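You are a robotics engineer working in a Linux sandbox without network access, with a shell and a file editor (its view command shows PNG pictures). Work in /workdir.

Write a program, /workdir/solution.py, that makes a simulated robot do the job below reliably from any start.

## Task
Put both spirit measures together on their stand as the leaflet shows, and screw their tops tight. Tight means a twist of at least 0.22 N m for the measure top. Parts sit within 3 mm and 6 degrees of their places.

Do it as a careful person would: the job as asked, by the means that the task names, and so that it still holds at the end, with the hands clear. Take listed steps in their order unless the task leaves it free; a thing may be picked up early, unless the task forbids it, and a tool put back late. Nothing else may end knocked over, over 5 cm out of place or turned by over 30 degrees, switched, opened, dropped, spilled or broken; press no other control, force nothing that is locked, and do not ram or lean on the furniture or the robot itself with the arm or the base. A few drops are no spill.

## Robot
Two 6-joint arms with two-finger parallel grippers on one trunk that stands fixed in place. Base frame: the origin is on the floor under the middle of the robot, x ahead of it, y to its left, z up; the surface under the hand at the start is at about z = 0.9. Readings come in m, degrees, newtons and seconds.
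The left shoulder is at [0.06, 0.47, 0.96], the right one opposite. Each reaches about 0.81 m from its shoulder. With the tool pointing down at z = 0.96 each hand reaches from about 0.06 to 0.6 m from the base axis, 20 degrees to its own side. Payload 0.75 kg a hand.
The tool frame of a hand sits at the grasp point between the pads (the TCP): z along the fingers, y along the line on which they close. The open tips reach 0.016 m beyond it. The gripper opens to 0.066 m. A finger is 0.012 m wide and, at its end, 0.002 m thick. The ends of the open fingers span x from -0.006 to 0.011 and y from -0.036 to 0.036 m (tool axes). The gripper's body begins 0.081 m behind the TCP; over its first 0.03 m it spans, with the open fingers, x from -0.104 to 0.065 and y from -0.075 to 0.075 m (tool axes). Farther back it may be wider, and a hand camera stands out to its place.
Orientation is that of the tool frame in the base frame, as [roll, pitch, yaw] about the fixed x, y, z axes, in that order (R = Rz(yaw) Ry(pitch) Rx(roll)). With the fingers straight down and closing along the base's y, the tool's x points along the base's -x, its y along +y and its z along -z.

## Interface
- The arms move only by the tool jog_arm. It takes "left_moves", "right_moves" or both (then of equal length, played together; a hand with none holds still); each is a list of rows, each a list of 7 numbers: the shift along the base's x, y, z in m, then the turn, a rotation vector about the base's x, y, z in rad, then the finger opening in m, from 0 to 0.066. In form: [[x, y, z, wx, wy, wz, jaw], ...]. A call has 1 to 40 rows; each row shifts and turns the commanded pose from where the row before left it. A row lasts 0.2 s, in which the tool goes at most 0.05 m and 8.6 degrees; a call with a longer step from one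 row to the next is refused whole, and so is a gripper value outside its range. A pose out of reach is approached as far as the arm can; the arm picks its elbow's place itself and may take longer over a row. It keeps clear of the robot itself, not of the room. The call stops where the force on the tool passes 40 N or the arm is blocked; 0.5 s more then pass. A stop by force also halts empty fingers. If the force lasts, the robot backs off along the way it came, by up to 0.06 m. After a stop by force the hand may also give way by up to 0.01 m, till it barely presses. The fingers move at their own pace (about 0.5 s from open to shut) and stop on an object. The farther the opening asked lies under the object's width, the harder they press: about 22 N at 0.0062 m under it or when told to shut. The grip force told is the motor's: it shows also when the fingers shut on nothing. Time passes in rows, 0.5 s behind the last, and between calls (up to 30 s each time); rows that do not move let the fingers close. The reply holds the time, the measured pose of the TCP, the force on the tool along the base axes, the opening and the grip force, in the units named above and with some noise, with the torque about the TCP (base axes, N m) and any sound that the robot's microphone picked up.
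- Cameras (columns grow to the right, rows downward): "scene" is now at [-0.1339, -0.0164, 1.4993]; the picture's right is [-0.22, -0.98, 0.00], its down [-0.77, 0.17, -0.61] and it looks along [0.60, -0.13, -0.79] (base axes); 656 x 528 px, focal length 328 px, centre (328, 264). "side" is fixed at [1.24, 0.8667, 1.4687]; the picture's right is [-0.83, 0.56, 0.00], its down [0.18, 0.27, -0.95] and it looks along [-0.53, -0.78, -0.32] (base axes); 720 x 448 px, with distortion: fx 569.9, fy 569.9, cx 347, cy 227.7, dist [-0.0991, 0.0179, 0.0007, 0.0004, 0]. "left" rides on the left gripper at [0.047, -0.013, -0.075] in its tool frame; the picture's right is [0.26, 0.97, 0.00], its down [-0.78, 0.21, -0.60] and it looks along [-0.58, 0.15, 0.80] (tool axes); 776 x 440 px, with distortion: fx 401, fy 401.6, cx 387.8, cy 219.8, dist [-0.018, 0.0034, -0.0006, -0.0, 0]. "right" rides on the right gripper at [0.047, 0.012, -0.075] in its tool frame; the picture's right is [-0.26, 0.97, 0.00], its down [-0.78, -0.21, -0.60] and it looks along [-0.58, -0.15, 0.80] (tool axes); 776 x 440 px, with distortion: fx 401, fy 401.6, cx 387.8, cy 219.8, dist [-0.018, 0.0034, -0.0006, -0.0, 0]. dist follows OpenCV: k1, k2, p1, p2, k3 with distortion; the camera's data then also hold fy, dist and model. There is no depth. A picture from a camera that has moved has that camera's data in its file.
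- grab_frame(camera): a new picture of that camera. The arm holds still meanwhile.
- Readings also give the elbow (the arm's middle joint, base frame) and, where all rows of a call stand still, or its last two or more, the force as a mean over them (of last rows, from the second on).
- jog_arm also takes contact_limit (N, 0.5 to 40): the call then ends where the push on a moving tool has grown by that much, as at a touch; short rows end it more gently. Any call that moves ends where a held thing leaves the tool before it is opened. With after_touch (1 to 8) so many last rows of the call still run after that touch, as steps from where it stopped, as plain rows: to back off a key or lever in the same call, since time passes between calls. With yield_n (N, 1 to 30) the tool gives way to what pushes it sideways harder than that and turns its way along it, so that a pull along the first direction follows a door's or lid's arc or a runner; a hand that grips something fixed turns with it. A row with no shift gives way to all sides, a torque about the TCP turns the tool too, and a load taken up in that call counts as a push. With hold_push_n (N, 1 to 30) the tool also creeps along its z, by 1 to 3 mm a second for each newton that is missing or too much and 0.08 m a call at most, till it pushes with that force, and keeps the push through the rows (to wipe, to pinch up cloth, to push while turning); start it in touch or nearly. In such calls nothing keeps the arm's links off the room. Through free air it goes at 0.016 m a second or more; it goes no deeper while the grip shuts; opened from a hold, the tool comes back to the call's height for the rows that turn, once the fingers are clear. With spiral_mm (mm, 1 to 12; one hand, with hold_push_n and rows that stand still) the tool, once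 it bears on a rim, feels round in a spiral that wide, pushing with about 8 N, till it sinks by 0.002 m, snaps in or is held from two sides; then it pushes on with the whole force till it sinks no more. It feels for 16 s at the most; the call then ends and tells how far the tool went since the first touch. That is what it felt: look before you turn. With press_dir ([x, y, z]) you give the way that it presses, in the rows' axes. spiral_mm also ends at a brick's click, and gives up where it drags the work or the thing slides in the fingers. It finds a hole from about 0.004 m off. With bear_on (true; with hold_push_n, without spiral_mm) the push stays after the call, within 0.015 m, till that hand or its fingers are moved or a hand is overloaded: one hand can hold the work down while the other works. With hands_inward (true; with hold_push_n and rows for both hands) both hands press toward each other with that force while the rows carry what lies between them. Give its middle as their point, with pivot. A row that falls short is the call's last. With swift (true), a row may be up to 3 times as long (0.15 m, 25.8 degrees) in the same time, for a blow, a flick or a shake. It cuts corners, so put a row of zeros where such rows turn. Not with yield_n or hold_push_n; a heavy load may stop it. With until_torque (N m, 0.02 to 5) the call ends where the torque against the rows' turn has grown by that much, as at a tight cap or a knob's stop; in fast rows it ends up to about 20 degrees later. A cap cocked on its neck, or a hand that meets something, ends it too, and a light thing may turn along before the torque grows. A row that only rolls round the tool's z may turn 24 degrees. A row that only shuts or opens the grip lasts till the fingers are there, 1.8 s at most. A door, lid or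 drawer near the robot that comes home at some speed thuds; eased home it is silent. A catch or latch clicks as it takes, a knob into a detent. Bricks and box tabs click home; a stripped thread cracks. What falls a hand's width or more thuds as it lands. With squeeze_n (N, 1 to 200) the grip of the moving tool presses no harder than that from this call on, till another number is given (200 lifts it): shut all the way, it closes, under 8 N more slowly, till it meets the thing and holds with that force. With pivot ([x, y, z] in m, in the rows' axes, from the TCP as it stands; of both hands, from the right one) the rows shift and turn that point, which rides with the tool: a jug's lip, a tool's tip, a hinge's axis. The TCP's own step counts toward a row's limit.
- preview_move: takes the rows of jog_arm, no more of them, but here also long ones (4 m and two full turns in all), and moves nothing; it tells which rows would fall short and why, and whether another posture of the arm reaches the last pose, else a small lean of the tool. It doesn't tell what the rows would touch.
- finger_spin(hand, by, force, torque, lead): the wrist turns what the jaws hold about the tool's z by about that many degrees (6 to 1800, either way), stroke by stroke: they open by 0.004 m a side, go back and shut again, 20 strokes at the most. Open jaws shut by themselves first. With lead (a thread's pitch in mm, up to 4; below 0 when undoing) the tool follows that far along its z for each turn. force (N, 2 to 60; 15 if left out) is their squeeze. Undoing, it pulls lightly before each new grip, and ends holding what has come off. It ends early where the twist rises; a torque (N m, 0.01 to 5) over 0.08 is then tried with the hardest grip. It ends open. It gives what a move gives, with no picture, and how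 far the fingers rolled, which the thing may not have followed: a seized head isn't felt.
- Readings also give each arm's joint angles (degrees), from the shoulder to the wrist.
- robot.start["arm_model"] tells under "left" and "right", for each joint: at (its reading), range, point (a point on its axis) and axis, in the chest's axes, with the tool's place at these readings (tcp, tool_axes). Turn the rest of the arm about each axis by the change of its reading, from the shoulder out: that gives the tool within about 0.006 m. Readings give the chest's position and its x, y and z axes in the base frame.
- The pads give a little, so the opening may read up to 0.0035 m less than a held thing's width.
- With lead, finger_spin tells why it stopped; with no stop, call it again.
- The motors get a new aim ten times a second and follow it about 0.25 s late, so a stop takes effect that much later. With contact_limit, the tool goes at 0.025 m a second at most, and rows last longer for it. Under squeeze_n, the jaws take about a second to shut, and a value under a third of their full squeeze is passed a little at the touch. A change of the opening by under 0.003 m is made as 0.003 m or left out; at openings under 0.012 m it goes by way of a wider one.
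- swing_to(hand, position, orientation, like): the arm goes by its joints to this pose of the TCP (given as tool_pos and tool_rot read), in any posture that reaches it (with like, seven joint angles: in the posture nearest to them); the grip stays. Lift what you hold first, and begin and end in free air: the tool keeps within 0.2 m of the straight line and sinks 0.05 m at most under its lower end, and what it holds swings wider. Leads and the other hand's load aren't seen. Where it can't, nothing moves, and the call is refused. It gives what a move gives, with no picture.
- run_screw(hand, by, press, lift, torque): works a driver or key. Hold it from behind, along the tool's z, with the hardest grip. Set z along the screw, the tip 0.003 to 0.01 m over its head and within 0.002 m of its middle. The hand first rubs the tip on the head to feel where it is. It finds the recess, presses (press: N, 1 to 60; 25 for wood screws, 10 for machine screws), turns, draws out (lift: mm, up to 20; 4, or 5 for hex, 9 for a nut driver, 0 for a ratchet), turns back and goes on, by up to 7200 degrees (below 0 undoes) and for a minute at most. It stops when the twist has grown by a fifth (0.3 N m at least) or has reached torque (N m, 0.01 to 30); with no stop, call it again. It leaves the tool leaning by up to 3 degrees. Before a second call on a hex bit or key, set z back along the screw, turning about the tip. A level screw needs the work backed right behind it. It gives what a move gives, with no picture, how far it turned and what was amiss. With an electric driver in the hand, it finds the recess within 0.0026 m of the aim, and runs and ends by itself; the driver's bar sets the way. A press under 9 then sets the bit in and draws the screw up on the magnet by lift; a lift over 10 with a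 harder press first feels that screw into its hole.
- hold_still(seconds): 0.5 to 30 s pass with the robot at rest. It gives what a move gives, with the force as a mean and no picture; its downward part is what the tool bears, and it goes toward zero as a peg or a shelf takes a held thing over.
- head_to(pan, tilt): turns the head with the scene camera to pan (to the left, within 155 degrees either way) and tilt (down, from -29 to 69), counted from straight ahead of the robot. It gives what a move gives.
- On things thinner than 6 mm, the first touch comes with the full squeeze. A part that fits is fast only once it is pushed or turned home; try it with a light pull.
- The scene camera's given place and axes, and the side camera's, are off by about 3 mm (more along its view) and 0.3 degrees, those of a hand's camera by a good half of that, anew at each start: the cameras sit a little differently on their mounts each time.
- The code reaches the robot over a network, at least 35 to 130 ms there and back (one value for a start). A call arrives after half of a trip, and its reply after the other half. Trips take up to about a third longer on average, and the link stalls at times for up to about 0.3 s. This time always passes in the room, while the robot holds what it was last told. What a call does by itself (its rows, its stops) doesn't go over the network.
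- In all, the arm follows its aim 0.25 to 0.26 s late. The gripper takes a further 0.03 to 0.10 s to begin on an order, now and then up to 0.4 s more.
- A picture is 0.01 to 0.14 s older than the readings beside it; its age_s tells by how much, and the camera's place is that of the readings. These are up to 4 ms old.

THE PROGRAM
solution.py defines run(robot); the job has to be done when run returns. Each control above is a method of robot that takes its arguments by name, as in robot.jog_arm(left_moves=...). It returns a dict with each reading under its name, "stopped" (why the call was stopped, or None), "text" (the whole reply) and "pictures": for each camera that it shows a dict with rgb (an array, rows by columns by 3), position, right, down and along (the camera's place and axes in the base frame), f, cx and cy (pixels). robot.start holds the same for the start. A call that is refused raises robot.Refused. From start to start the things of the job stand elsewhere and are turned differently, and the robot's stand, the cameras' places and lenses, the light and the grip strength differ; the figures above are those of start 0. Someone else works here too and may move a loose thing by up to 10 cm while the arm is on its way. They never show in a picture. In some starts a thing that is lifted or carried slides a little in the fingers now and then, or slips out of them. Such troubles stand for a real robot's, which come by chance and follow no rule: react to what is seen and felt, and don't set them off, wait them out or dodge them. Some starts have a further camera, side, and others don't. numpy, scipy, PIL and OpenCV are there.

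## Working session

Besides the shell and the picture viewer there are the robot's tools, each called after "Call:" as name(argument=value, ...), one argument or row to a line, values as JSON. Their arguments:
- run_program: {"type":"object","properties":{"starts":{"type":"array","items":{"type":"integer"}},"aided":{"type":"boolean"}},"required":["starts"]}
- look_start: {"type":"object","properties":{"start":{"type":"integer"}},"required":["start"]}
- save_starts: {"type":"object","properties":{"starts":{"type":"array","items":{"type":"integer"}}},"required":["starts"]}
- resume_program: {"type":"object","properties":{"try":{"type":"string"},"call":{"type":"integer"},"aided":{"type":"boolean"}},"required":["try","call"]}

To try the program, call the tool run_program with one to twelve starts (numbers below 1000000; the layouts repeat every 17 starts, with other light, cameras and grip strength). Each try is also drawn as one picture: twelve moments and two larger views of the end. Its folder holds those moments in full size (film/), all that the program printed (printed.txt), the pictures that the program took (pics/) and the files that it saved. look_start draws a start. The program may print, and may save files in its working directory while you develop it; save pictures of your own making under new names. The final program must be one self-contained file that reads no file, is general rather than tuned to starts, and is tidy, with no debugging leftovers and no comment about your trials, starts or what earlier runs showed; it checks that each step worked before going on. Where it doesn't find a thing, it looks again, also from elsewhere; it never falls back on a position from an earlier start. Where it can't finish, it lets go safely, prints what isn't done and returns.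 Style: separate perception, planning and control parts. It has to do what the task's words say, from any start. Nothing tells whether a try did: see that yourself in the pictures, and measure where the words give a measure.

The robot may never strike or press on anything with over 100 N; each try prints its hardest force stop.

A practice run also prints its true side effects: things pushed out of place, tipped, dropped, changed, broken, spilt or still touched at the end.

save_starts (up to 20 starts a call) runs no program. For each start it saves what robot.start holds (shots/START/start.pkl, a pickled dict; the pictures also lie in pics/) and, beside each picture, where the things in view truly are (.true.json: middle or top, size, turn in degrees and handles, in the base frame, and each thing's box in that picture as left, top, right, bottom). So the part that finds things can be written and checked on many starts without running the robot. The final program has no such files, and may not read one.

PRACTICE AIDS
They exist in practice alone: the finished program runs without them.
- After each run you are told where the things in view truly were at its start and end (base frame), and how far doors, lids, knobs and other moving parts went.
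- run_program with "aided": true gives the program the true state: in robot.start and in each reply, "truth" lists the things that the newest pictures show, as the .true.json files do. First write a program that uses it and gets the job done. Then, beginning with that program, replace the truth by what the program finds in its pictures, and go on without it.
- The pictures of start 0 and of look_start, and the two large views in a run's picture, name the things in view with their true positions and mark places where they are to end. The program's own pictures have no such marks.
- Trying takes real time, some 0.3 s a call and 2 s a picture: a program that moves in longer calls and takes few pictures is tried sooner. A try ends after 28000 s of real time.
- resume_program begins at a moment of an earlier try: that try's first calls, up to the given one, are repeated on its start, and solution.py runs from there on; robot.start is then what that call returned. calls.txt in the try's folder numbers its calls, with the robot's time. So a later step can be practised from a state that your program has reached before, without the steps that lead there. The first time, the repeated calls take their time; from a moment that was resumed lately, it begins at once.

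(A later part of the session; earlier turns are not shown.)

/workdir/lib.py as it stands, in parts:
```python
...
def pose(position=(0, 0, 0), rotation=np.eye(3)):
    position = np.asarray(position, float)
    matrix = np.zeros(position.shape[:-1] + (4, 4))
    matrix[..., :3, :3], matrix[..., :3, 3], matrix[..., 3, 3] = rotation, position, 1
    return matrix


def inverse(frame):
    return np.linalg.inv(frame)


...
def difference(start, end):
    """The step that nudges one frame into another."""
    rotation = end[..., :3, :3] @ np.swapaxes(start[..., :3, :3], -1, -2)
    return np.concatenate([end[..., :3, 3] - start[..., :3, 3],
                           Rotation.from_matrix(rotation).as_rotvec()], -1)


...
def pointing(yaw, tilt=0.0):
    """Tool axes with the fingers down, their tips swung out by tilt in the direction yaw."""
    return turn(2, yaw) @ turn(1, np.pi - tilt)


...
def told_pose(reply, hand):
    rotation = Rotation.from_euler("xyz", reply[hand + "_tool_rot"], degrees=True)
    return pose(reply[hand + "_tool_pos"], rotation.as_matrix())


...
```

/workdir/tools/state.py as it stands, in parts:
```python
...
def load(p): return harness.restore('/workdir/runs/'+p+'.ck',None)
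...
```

```bash
cd /workdir; python3 - <<'E'
import sys,pickle; sys.path[:0]=['/workdir','/workdir/tools']
from lib import *
np.set_printoptions(precision=1,suppress=True)
for s,h in ((138,'right'),(140,'right'),(134,'left'),(141,'right')):
    r=pickle.load(open(f'runs/030_start{s}/rec.pkl','rb'))[2];T=told_pose(r,h)
    print(s,r[h+'_tool_pos'],r[h+'_tool_rot'],difference(np.eye(4),inverse(T)@pose(T[:3,3],pointing(0.)))[3:]*1000)
E
cat tools/mock.py; cat tools/ed.py
```

```text
138 [0.2629, -0.1224, 1.1207] [-179.6, -0.2, 179.9] [-7.  -3.5 -1.7]
140 [0.3108, -0.1691, 1.121] [-179.6, -0.3, -179.9] [-7.  -5.2  1.8]
134 [0.2925, 0.2006, 1.1216] [179.6, -0.3, -180.0] [ 7.  -5.2 -0. ]
141 [0.2663, -0.1153, 1.1196] [-179.4, -0.3, 180.0] [-10.5  -5.2   0. ]
"""mock.py CK [seed p]: runs the whole Job on an ideal robot with faked perception (with failures of chance p), to catch crashes."""
import sys,os,pickle; sys.path[:0]=['/workdir','/workdir/tools']
os.environ['OMP_NUM_THREADS']=os.environ['OPENBLAS_NUM_THREADS']='1'
import harness,lib; from lib import *
ck=sys.argv[1];seed=int(sys.argv[2]) if len(sys.argv)>2 else 0;p=float(sys.argv[3]) if len(sys.argv)>3 else 0
rng=np.random.default_rng(seed);bad=lambda k=1:rng.random()<p*k
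start=pickle.load(open('/workdir/runs/'+ck.split('/')[0]+'/rec.pkl','rb'))[2]
W={'width':.013,'turned':0};lost=[]
class Mock:
    class Refused(Exception): pass
    def __init__(s): s.start=start;s.t=0;s.pose=None
    def reply(s,**k):
        r={'clock':s.t,'stopped':None,'text':'','pictures':{}}
        for h in HANDS: r[h+'_tool_pos']=s.pose[h][:3,3];r[h+'_tool_rot']=Rotation.from_matrix(s.pose[h][:3,:3]).as_euler('xyz',degrees=True);r[h+'_finger_gap']=s.gap[h]
        return r|k
    def jog_arm(s,**k):
        for h in HANDS:
            rows=k.get(h+'_moves',[]);assert len(rows)<=40
            for r in rows:
                r=np.array(r);assert length(r[:3])<=.05 and length(r[3:6])<=8.6*DEG and 0<=r[6]<=.066,r
                s.pose[h]=nudged(s.pose[h],r[:6]);s.t+=.2
                s.gap[h]=r[6] or (W['width'] if s.gap[h] and not bad(.02) else 0)
        s.t+=.6
        return s.reply(stopped='mock stop' if bad(.1) else None)
    def grab_frame(s,camera): return s.reply(pictures={camera:start['pictures'][camera]})
    def head_to(s,**k): return s.reply()
    def hold_still(s,**k): return s.reply()
    def finger_spin(s,hand,by,**k):
        assert 6<=by<=1800;by=min(by,1120-W['turned']);W['turned']+=by;s.pose[hand]=s.pose[hand]@pose(rotation=turn(2,by*DEG));s.gap[hand]=.052;s.t+=15
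        return s.reply(stopped='rose to the torque' if W['turned']>=1119 else None)|{'fingers rolled':by}
m=Mock()
def init(j):
    if m.pose is None: m.pose={h:a.command.copy() for h,a in j.arms.items()};m.gap={h:.066 for h in HANDS}
    for a in j.arms.values(): a.reply=m.reply();a.slack*=0
Arm.PLAY=Arm.PLAY*0
def pk(j,pick):
    W['width']=pick.thing.kind.width*pick.thing.kind.squash-.001;W['thing']=pick.thing
    if pick.thing.kind is TOP: W['turned']=0
harness.hook(Job,'pick_up',pk);harness.hook(Job,'drag',lambda *a:W.update(width=.012));harness.hook(Job,'work',init)
fit=Fit(pose((0,0,.1)),np.zeros((6,7)),1,1);harness.G['fits']=[fit]*4;harness.overlay=lambda *a,**k:0;harness.save=lambda *a:0
def confirm(b,v,t):
    if bad(): b.loose.remove(t);return False
    return True
def discover(b,views,low,high,needed=.8):
    t=W.get('thing')
    if t and b.missing(t.kind) and not t.rod and not bad(4): b.loose.append(t)
    elif t and b.missing(t.kind) and t.rod: b.loose.append(Thing(t.kind,np.r_[b.bare[rng.integers(len(b.bare))],0],UPRIGHT))
    return [Thing(t.kind,t.place+(.02,0,0),UPRIGHT)] if t and b.missing(t.kind) else []
Bench.confirm=confirm;Bench.discover=discover;Bench.review=lambda *a:bad();Bench.sight_held=lambda b,v,k,h:nudged(h,rng.normal(size=6)*[.001,.0002,.001,.005,.02,.01])
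Bench.stand_in_place=lambda *a:not bad();Bench.track_stand=lambda *a:not bad();Bench.find_stand=lambda *a:True
Bench.sight_mounted=lambda b,v,k,r:(np.float64(.3 if bad(2) else 1),pose((0,0,.01 if bad(3) else 0)))
Bench.covers=lambda b,v,pts:length(pts-pts[:1])<.1 if len(pts) else np.zeros(0,bool)
d=f'/tmp/mock{seed}';os.makedirs(d,exist_ok=True);os.chdir(d);open('log.txt','w')
harness.Rec.note=lambda *a:0
harness.main(m,ck);print(ck,seed,m.t.__round__(),'s',sum('!!' in l for l in open('log.txt')),'setbacks')
def sub(p,*pairs):
    p='/workdir/'+p;s=open(p).read()
    for a,b in pairs:
        assert s.count(a)==1,(p,a,s.count(a))
        s=s.replace(a,b)
    open(p,'w').write(s)
```

```bash
cd /workdir; wc -l src/*.py; cat src/f_arm.py
```

```text
   268 src/a_geometry.py
   131 src/b_models.py
   267 src/c_vision.py
   148 src/d_world.py
   282 src/d_world2.py
   471 src/e_plan.py
   118 src/f_arm.py
   476 src/g_job.py
  2161 total
# ======================================================================================
# Control
# ======================================================================================

class Setback(Exception):
    """Something did not go as planned; it is worth another try."""


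class Stuck(Exception):
    """The job cannot be finished."""


class Arm:
    """Moves one arm through true poses, making up for the sag and the friction of its joints."""

    PLAY = np.array([3.0, 15.0, 6.0, 2.0, 3.0, 2.0]) * 1e-3    # command needed to start a joint

    def __init__(self, robot, rig, hand):
        self.robot, self.rig, self.hand = robot, rig, hand
        self.reply = robot.start
        self.command = told_pose(self.reply, hand)
        self.slack = np.zeros(6)
        self.opening = FULL_OPENING
        self.load = ()          # the kind of the part in the fingers, and its frame in the tool's axes
        self.parked = False

    @property
    def joints(self):
        return inverse_kinematics(SHOULDER[self.hand], told_pose(self.reply, self.hand))

    @property
    def tool(self):
        return self.rig.true_tool(self.hand, self.joints)

    @property
    def part(self):
        """The frame of the part that it holds."""
        return self.tool @ self.load[1]

    @property
    def gap(self):
        return self.reply[self.hand + "_finger_gap"]

    @property
    def lead(self):
        """By how much the command is ahead of the hand."""
        return difference(told_pose(self.reply, self.hand), self.command)

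    def accept(self, reply, restart=False):
        """Takes in a reply; after a stop the robot commands the pose that it has reached."""
        self.reply, self.parked = reply, False
        if restart or reply["stopped"]:
            self.command, self.slack = told_pose(reply, self.hand), np.zeros(6)

    def jog(self, rows, **options):
        moves = [[*map(float, row), float(self.opening)] for row in rows]
        self.accept(self.robot.jog_arm(**{self.hand + "_moves": moves}, **options), "hold_push_n" in options)

    def follow(self, poses, rest=1, **options):
        """Goes through closely spaced poses."""
        shoulder, previous, rows = SHOULDER[self.hand], self.joints, []
        sag = inverse_kinematics(shoulder, self.command) - previous - self.slack
        for joints in self.rig.joints_for(self.hand, np.array(poses)):
            self.slack = np.clip(self.slack + 12 * wrap(joints - previous), -self.PLAY, self.PLAY)
            command = forward_kinematics(shoulder, joints + sag + self.slack)
            step = difference(self.command, command)
            count = int(max(length(step[:3]) / 0.048, length(step[3:]) / (8.4 * DEG))) + 1
            rows += [step / count] * count
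            self.command, previous = command, joints
        rows += [np.zeros(6)] * rest
        for first in range(0, len(rows), 40):
            self.jog(rows[first:first + 40], **options)
            if self.reply["stopped"]:
                raise Setback(self.reply["stopped"])

    def move(self, target, pace=0.02, rest=1, **options):
        """Goes along a straight line, by pace in each row."""
        self.follow(between(self.tool, target, pace)[1:], rest, **options)

    def settle(self, target, point, margin, tries=5):
        """Swings the wrist alone, which sticks least, until a point of the tool is over its place in the target."""
        for _ in range(tries):
            tool = self.tool
            wrist, nose = apply(tool, [(0, 0, -WRIST_TO_TCP), point])
            miss = (apply(target, point) - nose)[:2]
            if length(miss) < margin:
                break
            if length(miss) > 4 * MM:
                self.move(target, rest=2)
                continue
            swing = Rotation.from_rotvec(np.array([-miss[1], miss[0], 0]) / (nose - wrist)[2]).as_matrix()
            self.follow([pose(wrist + swing @ (tool[:3, 3] - wrist), swing @ tool[:3, :3])])

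    def ease(self, lead):
        """Takes the command back to a lead that it had before, so that the hand stops pushing."""
        self.jog([(lead - self.lead) / 3] * 3)

    def set_fingers(self, opening, **options):
        self.opening = min(opening, FULL_OPENING)
        self.jog([np.zeros(6)] * 2, **options)

    def press(self, force, **options):
        """Creeps straight down until it pushes with a force."""
        self.jog([np.zeros(6)] * 2, hold_push_n=force, press_dir=[0, 0, -1], **options)

    def spin(self, angle, torque, pitch):
        """Turns what is between the fingers and lets go; tells how far, and whether the torque was reached."""
        reply = self.robot.finger_spin(hand=self.hand, by=float(angle / DEG), torque=torque, lead=pitch)
        self.accept(reply, True)
        self.opening = FULL_OPENING
        return abs(reply["fingers rolled"]) * DEG, "rose to the torque" in (reply["stopped"] or "")

    def look(self):
        view = View(self.robot.grab_frame(camera=self.hand)["pictures"][self.hand], self.hand, self.gap)
        view.blockers.append((blinkers(self.gap), inverse(self.rig.camera_on_hand(self.hand))))
        return view
```

```bash
cd /workdir; cat src/g_job.py
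```

```text
SQUEEZE = 18                    # newtons
TIGHT = 0.32                    # newton metres, with some room over what the task asks
THREAD_PITCH = 1.0              # millimetres
STROKE = 140 * DEG              # the wrist's roll to either side while it turns a top
SETBACKS = 10                   # that are put up with in one piece of work
STEPS = 40                      # that one piece of work may take


class Job:
    """The steps of the work, each with its checks."""

    def __init__(self, robot):
        self.robot = robot
        self.rig = Rig(robot.start)
        self.bench = Bench(self.rig)
        self.planner = Planner(self.bench)
        self.arms = {hand: Arm(robot, self.rig, hand) for hand in HANDS}
        self.main = None
        self.last_seen = {}     # where to begin the search for a kind of part that is missing
        self.tight = set()      # the rods whose tops have been screwed tight

    def work(self):
        self.survey()
        far_rod = self.planner.far_rod(self.main)
        if self.planner.mounters(BAR, far_rod):     # the other hand may not reach that rod later on
            with suppress(Stuck):
                self.mount(BAR, far_rod)
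        for kind, rod in LEAFLET:
            if kind is BAR or (kind, rod) == (SPRING, RODS[0]):     # springs cover what the stand is drawn by
                self.bring_stand()
            self.mount(kind, rod)

    def persist(self, done, step, what):
        """Takes a step again and again until the work is done, drawing back after each setback."""
        setbacks = 0
        for _ in range(STEPS):
            self.planner.unrest = setbacks
            if done():
                return
            if setbacks > SETBACKS:
                break
            try:
                step()
            except Setback:
                setbacks += 1
                self.draw_back()
        raise Stuck(what)

    # ---- getting about

    def travel(self, hand, goal, opening=None, rest=1):
        """Takes a hand to a pose, with the other one out of its way."""
        arm = self.arms[hand]
        for other in self.arms.values():
            if other is not arm:
                self.park(other)
        self.glide(arm, goal, opening, rest)
        return arm

    def glide(self, arm, goal, opening, rest):
        width = arm.gap if arm.load else max(arm.gap, opening or 0)
        arm.opening = opening or arm.opening
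        arm.follow(self.planner.route(arm.hand, arm.tool, goal, width, arm.load), rest)

    def park(self, arm):
        if not arm.parked:
            self.glide(arm, parking(arm.hand), None, 0)
            arm.parked = True

    def draw_back(self):
        """Lifts the working hand straight out of whatever it is in, and notes if it has lost its load."""
        for arm in self.arms.values():
            if not arm.parked:
                arm.set_fingers(arm.opening if arm.load else max(arm.opening, 0.03))
                if arm.load and not self.grips(arm, arm.load[0]):
                    self.lose_load(arm)
                course, distance, height, yaw, tilt = stance_of(arm.hand, arm.tool)
                high = drawn_in(arm.hand, np.array([course, distance, max(height, 1.09), yaw, tilt]))
                with suppress(Setback):
                    arm.move(tool_of(arm.hand, high), 0.012)

    # ---- looking

    def look_over_scene(self):
        for arm in self.arms.values():
            self.park(arm)
        for pan, tilt in ((0, 48), (20, 42), (-20, 54)):
            self.robot.head_to(pan=pan, tilt=tilt)
            if self.bench.find_stand(View(self.robot.grab_frame(camera="scene")["pictures"]["scene"])):
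                return
        raise Stuck("the stand is not to be seen")

    def survey(self):
        """Finds the stand and the parts, and learns from the same pictures how the arms truly stand."""
        bench = self.bench
        self.look_over_scene()
        views = {hand: [self.travel(hand, tool, rest=2).look() for tool in self.planner.first_looks(hand)]
                 for hand in HANDS}
        of_stand = [view for hand in HANDS for view in views[hand][:2]]
        for _ in range(2):
            self.rig.sightings = []
            for view in of_stand:
                bench.learn_fingers(view)
                bench.learn_arm(view)
            if not bench.face_stand(of_stand):
                break
        views, depth = sum(views.values(), []), bench.stand.place[0]
        area = (depth - 0.2, -0.78), (depth + 0.2, 0.78)
        bench.discover(views, *area)    # with these parts as marks, the rest are found more surely
        with suppress(Setback):
            self.find_parts(views, *area)
        self.main = self.planner.main_hand()

        def step():
            near = [thing.place[:2] for thing in bench.loose + [bench.stand]]
            views.extend(self.search(next(filter(bench.missing, PARTS)), near, views))

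        self.persist(lambda: not any(map(bench.missing, PARTS)), step, "not all parts are to be found")
        bench.chart(views)

    def look_at(self, point, heights):
        """A picture of a point of the table, or None if no hand can get one."""
        lookout = next(self.planner.lookouts(point, 0.05, heights=heights), None)
        return lookout and self.travel(*lookout, FULL_OPENING, 2).look()

    def find_parts(self, views, low, high):
        """Notes the parts that some views show, and looks from close by at what they leave in doubt."""
        bench, checked = self.bench, []
        for thing in bench.discover(views, low, high):
            if bench.lacks(thing) and all(thing.distance(place) > 0.03 for place in checked) and len(checked) < 8:
                checked.append(thing.place)
                view = self.look_at(thing.frame[:3, 3], (1.05, CRUISE))
                if view:
                    needed = max(0.72 - 0.04 * self.planner.unrest, 0.6)
                    bench.discover([view], thing.place[:2] - 0.05, thing.place[:2] + 0.05, needed)

    def search(self, kind, near, earlier=()):
        """Looks the table over, from some places outwards, until a missing part is found."""
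        bench, views = self.bench, []
        points = self.planner.search_points(near, earlier)
        low, high = points.min(0)[:2] - 0.03, points.max(0)[:2] + 0.03
        while len(points) and bench.missing(kind):
            view = self.look_at(points[0], (CRUISE,))
            points = points[length(points - points[0]) > 0.045]
            if view:
                views.append(view)
                self.find_parts([view], low, high)
                points = points[~bench.covers(view, points)]
        if bench.missing(kind):
            raise Setback(f"a {kind.name} is not to be found")
        return views

    def search_again(self, kind):
        self.search(kind, [self.last_seen.get(kind, self.bench.stand.place)[:2]])

    def views_of_stand(self, hand, rod=None):
        """Pictures of the stand from one side after another, each of which has renewed its place."""
        for again in (False, True):
            middle = apply(self.bench.stand.frame, (rod.offset / 2 if rod else 0, 0, 0.065))
            seen = False
            for lookout in self.planner.lookouts(middle, 0.16, hand):
                view = self.travel(*lookout, FULL_OPENING, 2).look()
                if self.bench.track_stand(view):
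                    seen = True
                    yield view
            if seen or again:
                return
            self.look_over_scene()

    def look_at_stand(self, hand):
        view = next(self.views_of_stand(hand), None)
        if view is None:
            raise Setback("the stand is not where it was")
        return view

    def watch_out(self, view, point):
        if self.bench.review(view, point):
            raise Setback("something has been moved near the hand")

    # ---- handling parts

    @staticmethod
    def grips(arm, kind):
        return kind.width * kind.squash - 5 * MM < arm.gap < kind.girth + 2.5 * MM

    def lose_load(self, arm):
        self.last_seen[arm.load[0]] = arm.part[:3, 3]
        arm.load, arm.opening = (), max(arm.gap, 0.03)

    def look_at_load(self, arm):
        """Sees how the part now sits in the fingers; returns the picture, with the part as a blocker."""
        kind = arm.load[0]
        if not self.grips(arm, kind):
            self.lose_load(arm)
            raise Setback("the part is gone from the fingers")
        view = arm.look()
        arm.load = kind, self.bench.sight_held(view, *arm.load)
        return view.behind(kind.envelope, inverse(self.rig.camera_on_hand(arm.hand)) @ arm.load[1])

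    def pick_up(self, pick):
        thing, kind = pick.thing, pick.thing.kind
        self.last_seen[kind] = thing.place
        for near in (False, True):
            above = raised(pick.frame @ pick.grasp, kind.height + LEAD_IN)
            arm = self.travel(pick.hand, *((above, opening_for(kind)) if near else (pick.hover, FULL_OPENING)), 2)
            view = arm.look()
            self.watch_out(view, thing.place)
            if not self.bench.confirm(view, thing):
                raise Setback("the part is not where it was")
        tool = pick.frame @ pick.grasp
        arm.move(raised(tool, 6 * MM), 0.01, 2)
        arm.settle(raised(tool, 6 * MM), PAD, 2 * MM, 2)
        arm.move(tool, 0.003, 2)
        arm.settle(tool, PAD, 1.2 * MM, 2)
        arm.set_fingers(0.0, squeeze_n=SQUEEZE)
        if kind is RING:
            arm.jog([np.zeros(6)] * 5)      # it takes a while to give
        if not self.grips(arm, kind):
            arm.set_fingers(opening_for(kind))
            raise Setback("the fingers have missed the part")
        held = inverse(arm.tool) @ pick.frame
        arm.load = kind, shifted(held, (0, -apply(held, (0, 0, kind.grip[0] * MM))[1], 0))
        self.bench.loose.remove(thing)
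        arm.move(raised(arm.tool, thing.lift), 0.012)
        self.look_at_load(arm)
        return arm

    def let_go(self, arm, rise):
        arm.set_fingers(max(arm.load[0].width if arm.load else 0, arm.gap) + 0.012)
        arm.load = ()
        arm.move(raised(arm.tool, rise), 0.015, 0)

    def set_down(self, arm, wanted=None):
        """Stands the held part on the table, in the wanted frame if that can be done."""
        kind, frame = arm.load[0], self.planner.setting_down(arm.hand, *arm.load, wanted)
        if frame is None:
            raise Stuck(f"there is no room to set a {kind.name} down")
        self.travel(arm.hand, raised(frame, 0.03) @ inverse(arm.load[1]))
        self.watch_out(self.look_at_load(arm), frame[:3, 3])
        arm.move(raised(frame, 0.005) @ inverse(arm.load[1]), 0.01, 2)
        arm.move(raised(arm.tool, TABLE - 0.5 * MM - arm.part[2, 3]), 0.003, 2)
        place = place_of(arm.part)
        self.bench.loose.append(Thing(kind, place, UPRIGHT))
        self.let_go(arm, kind.height + LEAD_IN)

    def ferry(self, things, hand, useful, avoid=()):
        """Moves one of some things to a spot where it is of use; tells whether there was such a move."""
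        for thing in things:
            move = self.planner.ferry(thing, hand, useful, avoid)
            if move:
                pick, frame = move
                self.set_down(self.pick_up(pick), frame)
                return True
        return False

    def hand_over(self, things, hand):
        """Brings one of some things within a hand's reach; tells whether there was such a move."""
        def handy(thing):
            return self.planner.can_pick(thing, [hand])

        return self.ferry([thing for thing in things if not handy(thing)], hand, handy)

    def make_room(self, point, but=None, room=0.13, avoid=()):
        """Moves a thing away from near a point; tells whether there was such a move."""
        near = [thing for thing in self.bench.loose if thing is not but and thing.distance(point) < room]

        def away(thing):
            return thing.distance(point) > room and self.planner.can_pick(thing)

        return self.ferry(sorted(near, key=lambda thing: thing.distance(point)), self.main, away, avoid)

    def loaded_arm(self):
        return next((arm for arm in self.arms.values() if arm.load), None)

    # ---- the stand

    def bring_stand(self):
        """Slides the stand to where the main hand can stand upright over both rods."""
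        self.persist(lambda: self.planner.within_reach(self.main, self.bench.stand.place, 0.003), self.shift_stand,
                     "the stand cannot be brought within reach")

    def shift_stand(self):
        """Does the next thing that brings the stand nearer: clears its way, or draws it along."""
        planner, bench = self.planner, self.bench
        if self.loaded_arm():
            return self.set_down(self.loaded_arm())
        if any(map(bench.missing, PARTS)):
            return self.search_again(next(filter(bench.missing, PARTS)))
        haul = planner.haul(self.main)
        if haul is None:
            raise Stuck("there is no room for the stand within reach")

        def aside(thing):
            return thing not in planner.in_the_way(haul) and planner.can_pick(thing)

        avoid, pull = [haul.sweep(0.012)], planner.pull(haul.rod, haul.shift)
        if self.ferry(planner.in_the_way(haul), self.main, aside, avoid):
            return None
        if pull:
            return self.drag(haul.rod, *pull)
        if not self.make_room(apply(bench.stand.frame, haul.rod.at(0)), None, 0.17, avoid):
            raise Stuck("there is no way to take hold of the stand")

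    def drag(self, rod, hand, way_in, shift):
        before = self.bench.stand.place.copy()
        self.watch_out(self.look_at_stand(hand), apply(self.bench.stand.frame, rod.at(0)) + shift / 2)
        if length(self.bench.stand.place - before) > 0.006:
            return
        arm = self.travel(hand, way_in[0], 0.03)
        arm.follow([step for a, b in zip(way_in, way_in[1:]) for step in between(a, b, 0.012)[1:]], 2)
        arm.set_fingers(0.0, squeeze_n=200)
        start, lead, gripped = arm.tool, arm.lead, self.grips(arm, STAND)
        with suppress(Setback):     # if the rod slips out, the picture afterwards tells how far it came
            for _ in range(3 * gripped):
                if length(arm.tool[:2, 3] - shifted(start, shift)[:2, 3]) > 4 * MM:
                    arm.move(shifted(start, shift), 0.008, 2)
            arm.ease(lead)
        gone = (arm.tool - start)[:3, 3] * (1, 1, 0)
        self.bench.dragged(rod, gone[:2])
        arm.set_fingers(0.03)
        arm.follow([shifted(step, gone) for step in way_in[::-1]])
        self.look_at_stand(hand)
        if length(self.bench.stand.place[:2] - before[:2]) < 0.2 * length(shift):
            raise Setback("the stand has not come along")

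    # ---- putting together

    def mount(self, kind, rod):
        self.persist(lambda: kind in self.bench.stacks[rod], lambda: self.advance(kind, rod),
                     f"the {kind.name} does not go onto the {rod.name} rod")

    def advance(self, kind, rod):
        """Does the next thing that brings a part of this kind nearer to its seat."""
        planner, bench = self.planner, self.bench
        arm = self.loaded_arm()
        if arm:
            return self.put_on(arm, rod) if arm.load[0] is kind else self.set_down(arm)
        if bench.missing(kind):
            return self.account_for(kind, rod)
        things = [thing for thing in bench.of_kind(kind) if thing.rod] or bench.of_kind(kind)
        things.sort(key=lambda thing: thing.distance(bench.stand.place))
        picks = [pick for pick in (planner.direct(thing, rod) for thing in things) if pick]
        if picks:
            pick = min(picks, key=lambda pick: pick.cost)
            if not any(s.hand == pick.hand and s.thing is bench.stand for s in self.rig.sightings):
                self.look_at_stand(pick.hand)
            return self.put_on(self.pick_up(pick), rod)
        hands = sorted(planner.mounters(kind, rod), key=lambda hand: hand != self.main)
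        if not (any(self.ferry(things, hand, lambda thing: planner.direct(thing, rod)) for hand in hands)
                or any(self.hand_over(things, hand) for hand in hands)
                or any(self.make_room(thing.place, thing) for thing in things if not planner.can_pick(thing))
                or self.make_room(planner.meeting_place())
                or any(self.make_room(thing.place, thing) for thing in things)):
            raise Stuck(f"no {kind.name} can be brought to the {rod.name} rod")

    def put_on(self, arm, rod):
        planner, kind = self.planner, arm.load[0]
        plan = planner.mounting_as_held(arm.hand, *arm.load, rod)
        if plan:
            self.travel(arm.hand, plan.hover, rest=2)
            in_place = self.bench.stand_in_place(self.look_at_load(arm))
            plan = planner.mounting_as_held(arm.hand, *arm.load, rod) if in_place else None
        if plan is None:
            return self.start_over(arm)

        def tool_at(height):
            return planner.over_rod(rod, height, plan.spin) @ inverse(arm.load[1])

        clear = tool_at(rod.summit(kind) + LEAD_IN)
        self.travel(arm.hand, clear)
        for rim in rod.rims(kind):
            over = tool_at(rim + (6 if kind is RING else 4) * MM)
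            arm.move(over, 0.008, 2)
            arm.settle(over, arm.load[1][:3, 3], 0.7 * MM)
            if not self.pass_rim(arm, rim):
                arm.move(clear, 0.008)
                return self.start_over(arm)
        self.last_seen[kind] = arm.part[:3, 3]
        if kind is TOP:
            arm.set_fingers(FULL_OPENING)
            arm.load = ()
            return self.screw_on(arm, rod)
        self.lower(arm, plan.release)
        self.let_go(arm, clear[2, 3] - arm.tool[2, 3])

    def start_over(self, arm):
        """Sets the part down, to look at the stand with a free view and to take a new grip."""
        self.set_down(arm)
        self.look_at_stand(arm.hand)
        raise Setback("the part could not be put on as it was held")

    @staticmethod
    def height_of(arm):
        return arm.part[2, 3] - TABLE

    def sink_to(self, arm, height, pace):
        arm.move(raised(arm.tool, height - self.height_of(arm)), pace, 2)

    def pass_rim(self, arm, rim):
        """Lowers the part over an edge; if it catches, the hand feels for the bore. Tells whether it is past."""
        self.sink_to(arm, rim - 9 * MM, 0.003)
        if self.height_of(arm) > rim - 3 * MM:
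            arm.press(4, spiral_mm=3)
        return self.height_of(arm) < rim - 3 * MM

    def lower(self, arm, height):
        for depth, slack, pace in ((0.5 * MM, MM, 0.008), (3 * MM, 3 * MM, 0.003)):
            if self.height_of(arm) > height + slack:
                self.sink_to(arm, height - depth, pace)

    def screw_on(self, arm, rod, from_afar=False):
        """Turns the top stroke by stroke, until the full twist hardly moves it any more."""
        tight = False
        for _ in range(10):
            seat = apply(self.bench.stand.frame, rod.at(rod.seats[TOP] + MM))
            tool = pose(seat, turn(2, bearing(arm.hand, seat) + (20 * DEG if tight else STROKE))) @ grasp_of(TOP, 0.0)
            if from_afar or tight:
                self.travel(arm.hand, raised(tool, 0.04), FULL_OPENING)
                arm.move(raised(tool, 6 * MM), 0.01, 2)
            else:
                arm.follow(swivel(arm.hand, arm.tool, tool), 2)
            arm.move(tool, 0.003, 2)
            arm.settle(tool, PAD * (0, 0, 1), MM, 3)
            rolled, tight = arm.spin(max(STROKE - arm.joints[5], 30 * DEG), TIGHT, THREAD_PITCH)
            from_afar = False
            if tight:
                arm.move(raised(arm.tool, 0.04), 0.012)
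                if rolled < 25 * DEG:
                    return self.tight.add(rod)
                self.look_at_stand(arm.hand)    # the twist may have shifted it
        raise Setback("the top does not come tight")

    def account_for(self, kind, rod):
        """Finds a part that has left the hand: on its seat, stuck above it, or somewhere on the table."""
        bench, point = self.bench, apply(self.bench.stand.frame, rod.at(0))
        frames = []
        if length(self.last_seen.get(kind, point)[:2] - point[:2]) < 0.03:
            hand = next((hand for hand, arm in self.arms.items() if not arm.parked), self.main)
            for view in self.views_of_stand(hand, rod):
                merit, frame = bench.sight_mounted(view, kind, rod)
                if merit > 0.6:
                    frames.append(frame)
                    if seated(kind, frame) and (kind is not TOP or rod in self.tight):
                        return bench.stacks[rod].append(kind)
                if len(frames) == 2:
                    break
        if not frames:
            self.search_again(kind)
        elif kind is TOP:
            self.screw_on(self.arms[self.main], rod, from_afar=True)
        else:
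            bench.note_stuck(kind, rod, frames[-1])
            raise Setback("the part is not on its seat")

    def finish(self):
        """Sets down what is still held and takes the hands away."""
        for _ in range(3):
            try:
                if self.loaded_arm():
                    self.set_down(self.loaded_arm())
                for arm in self.arms.values():
                    self.park(arm)
                return
            except (Setback, Stuck):
                self.draw_back()


def run(robot):
    job = Job(robot)
    try:
        job.work()
    except (Setback, Stuck, robot.Refused) as reason:
        print("Cannot finish:", reason)
    job.finish()
    undone = [f"{kind.name} on the {rod.name} rod" for kind, rod in LEAFLET if kind not in job.bench.stacks[rod]]
    print("Not done: " + ", ".join(undone) if undone else "Both measures are put together and their tops are tight.")
```

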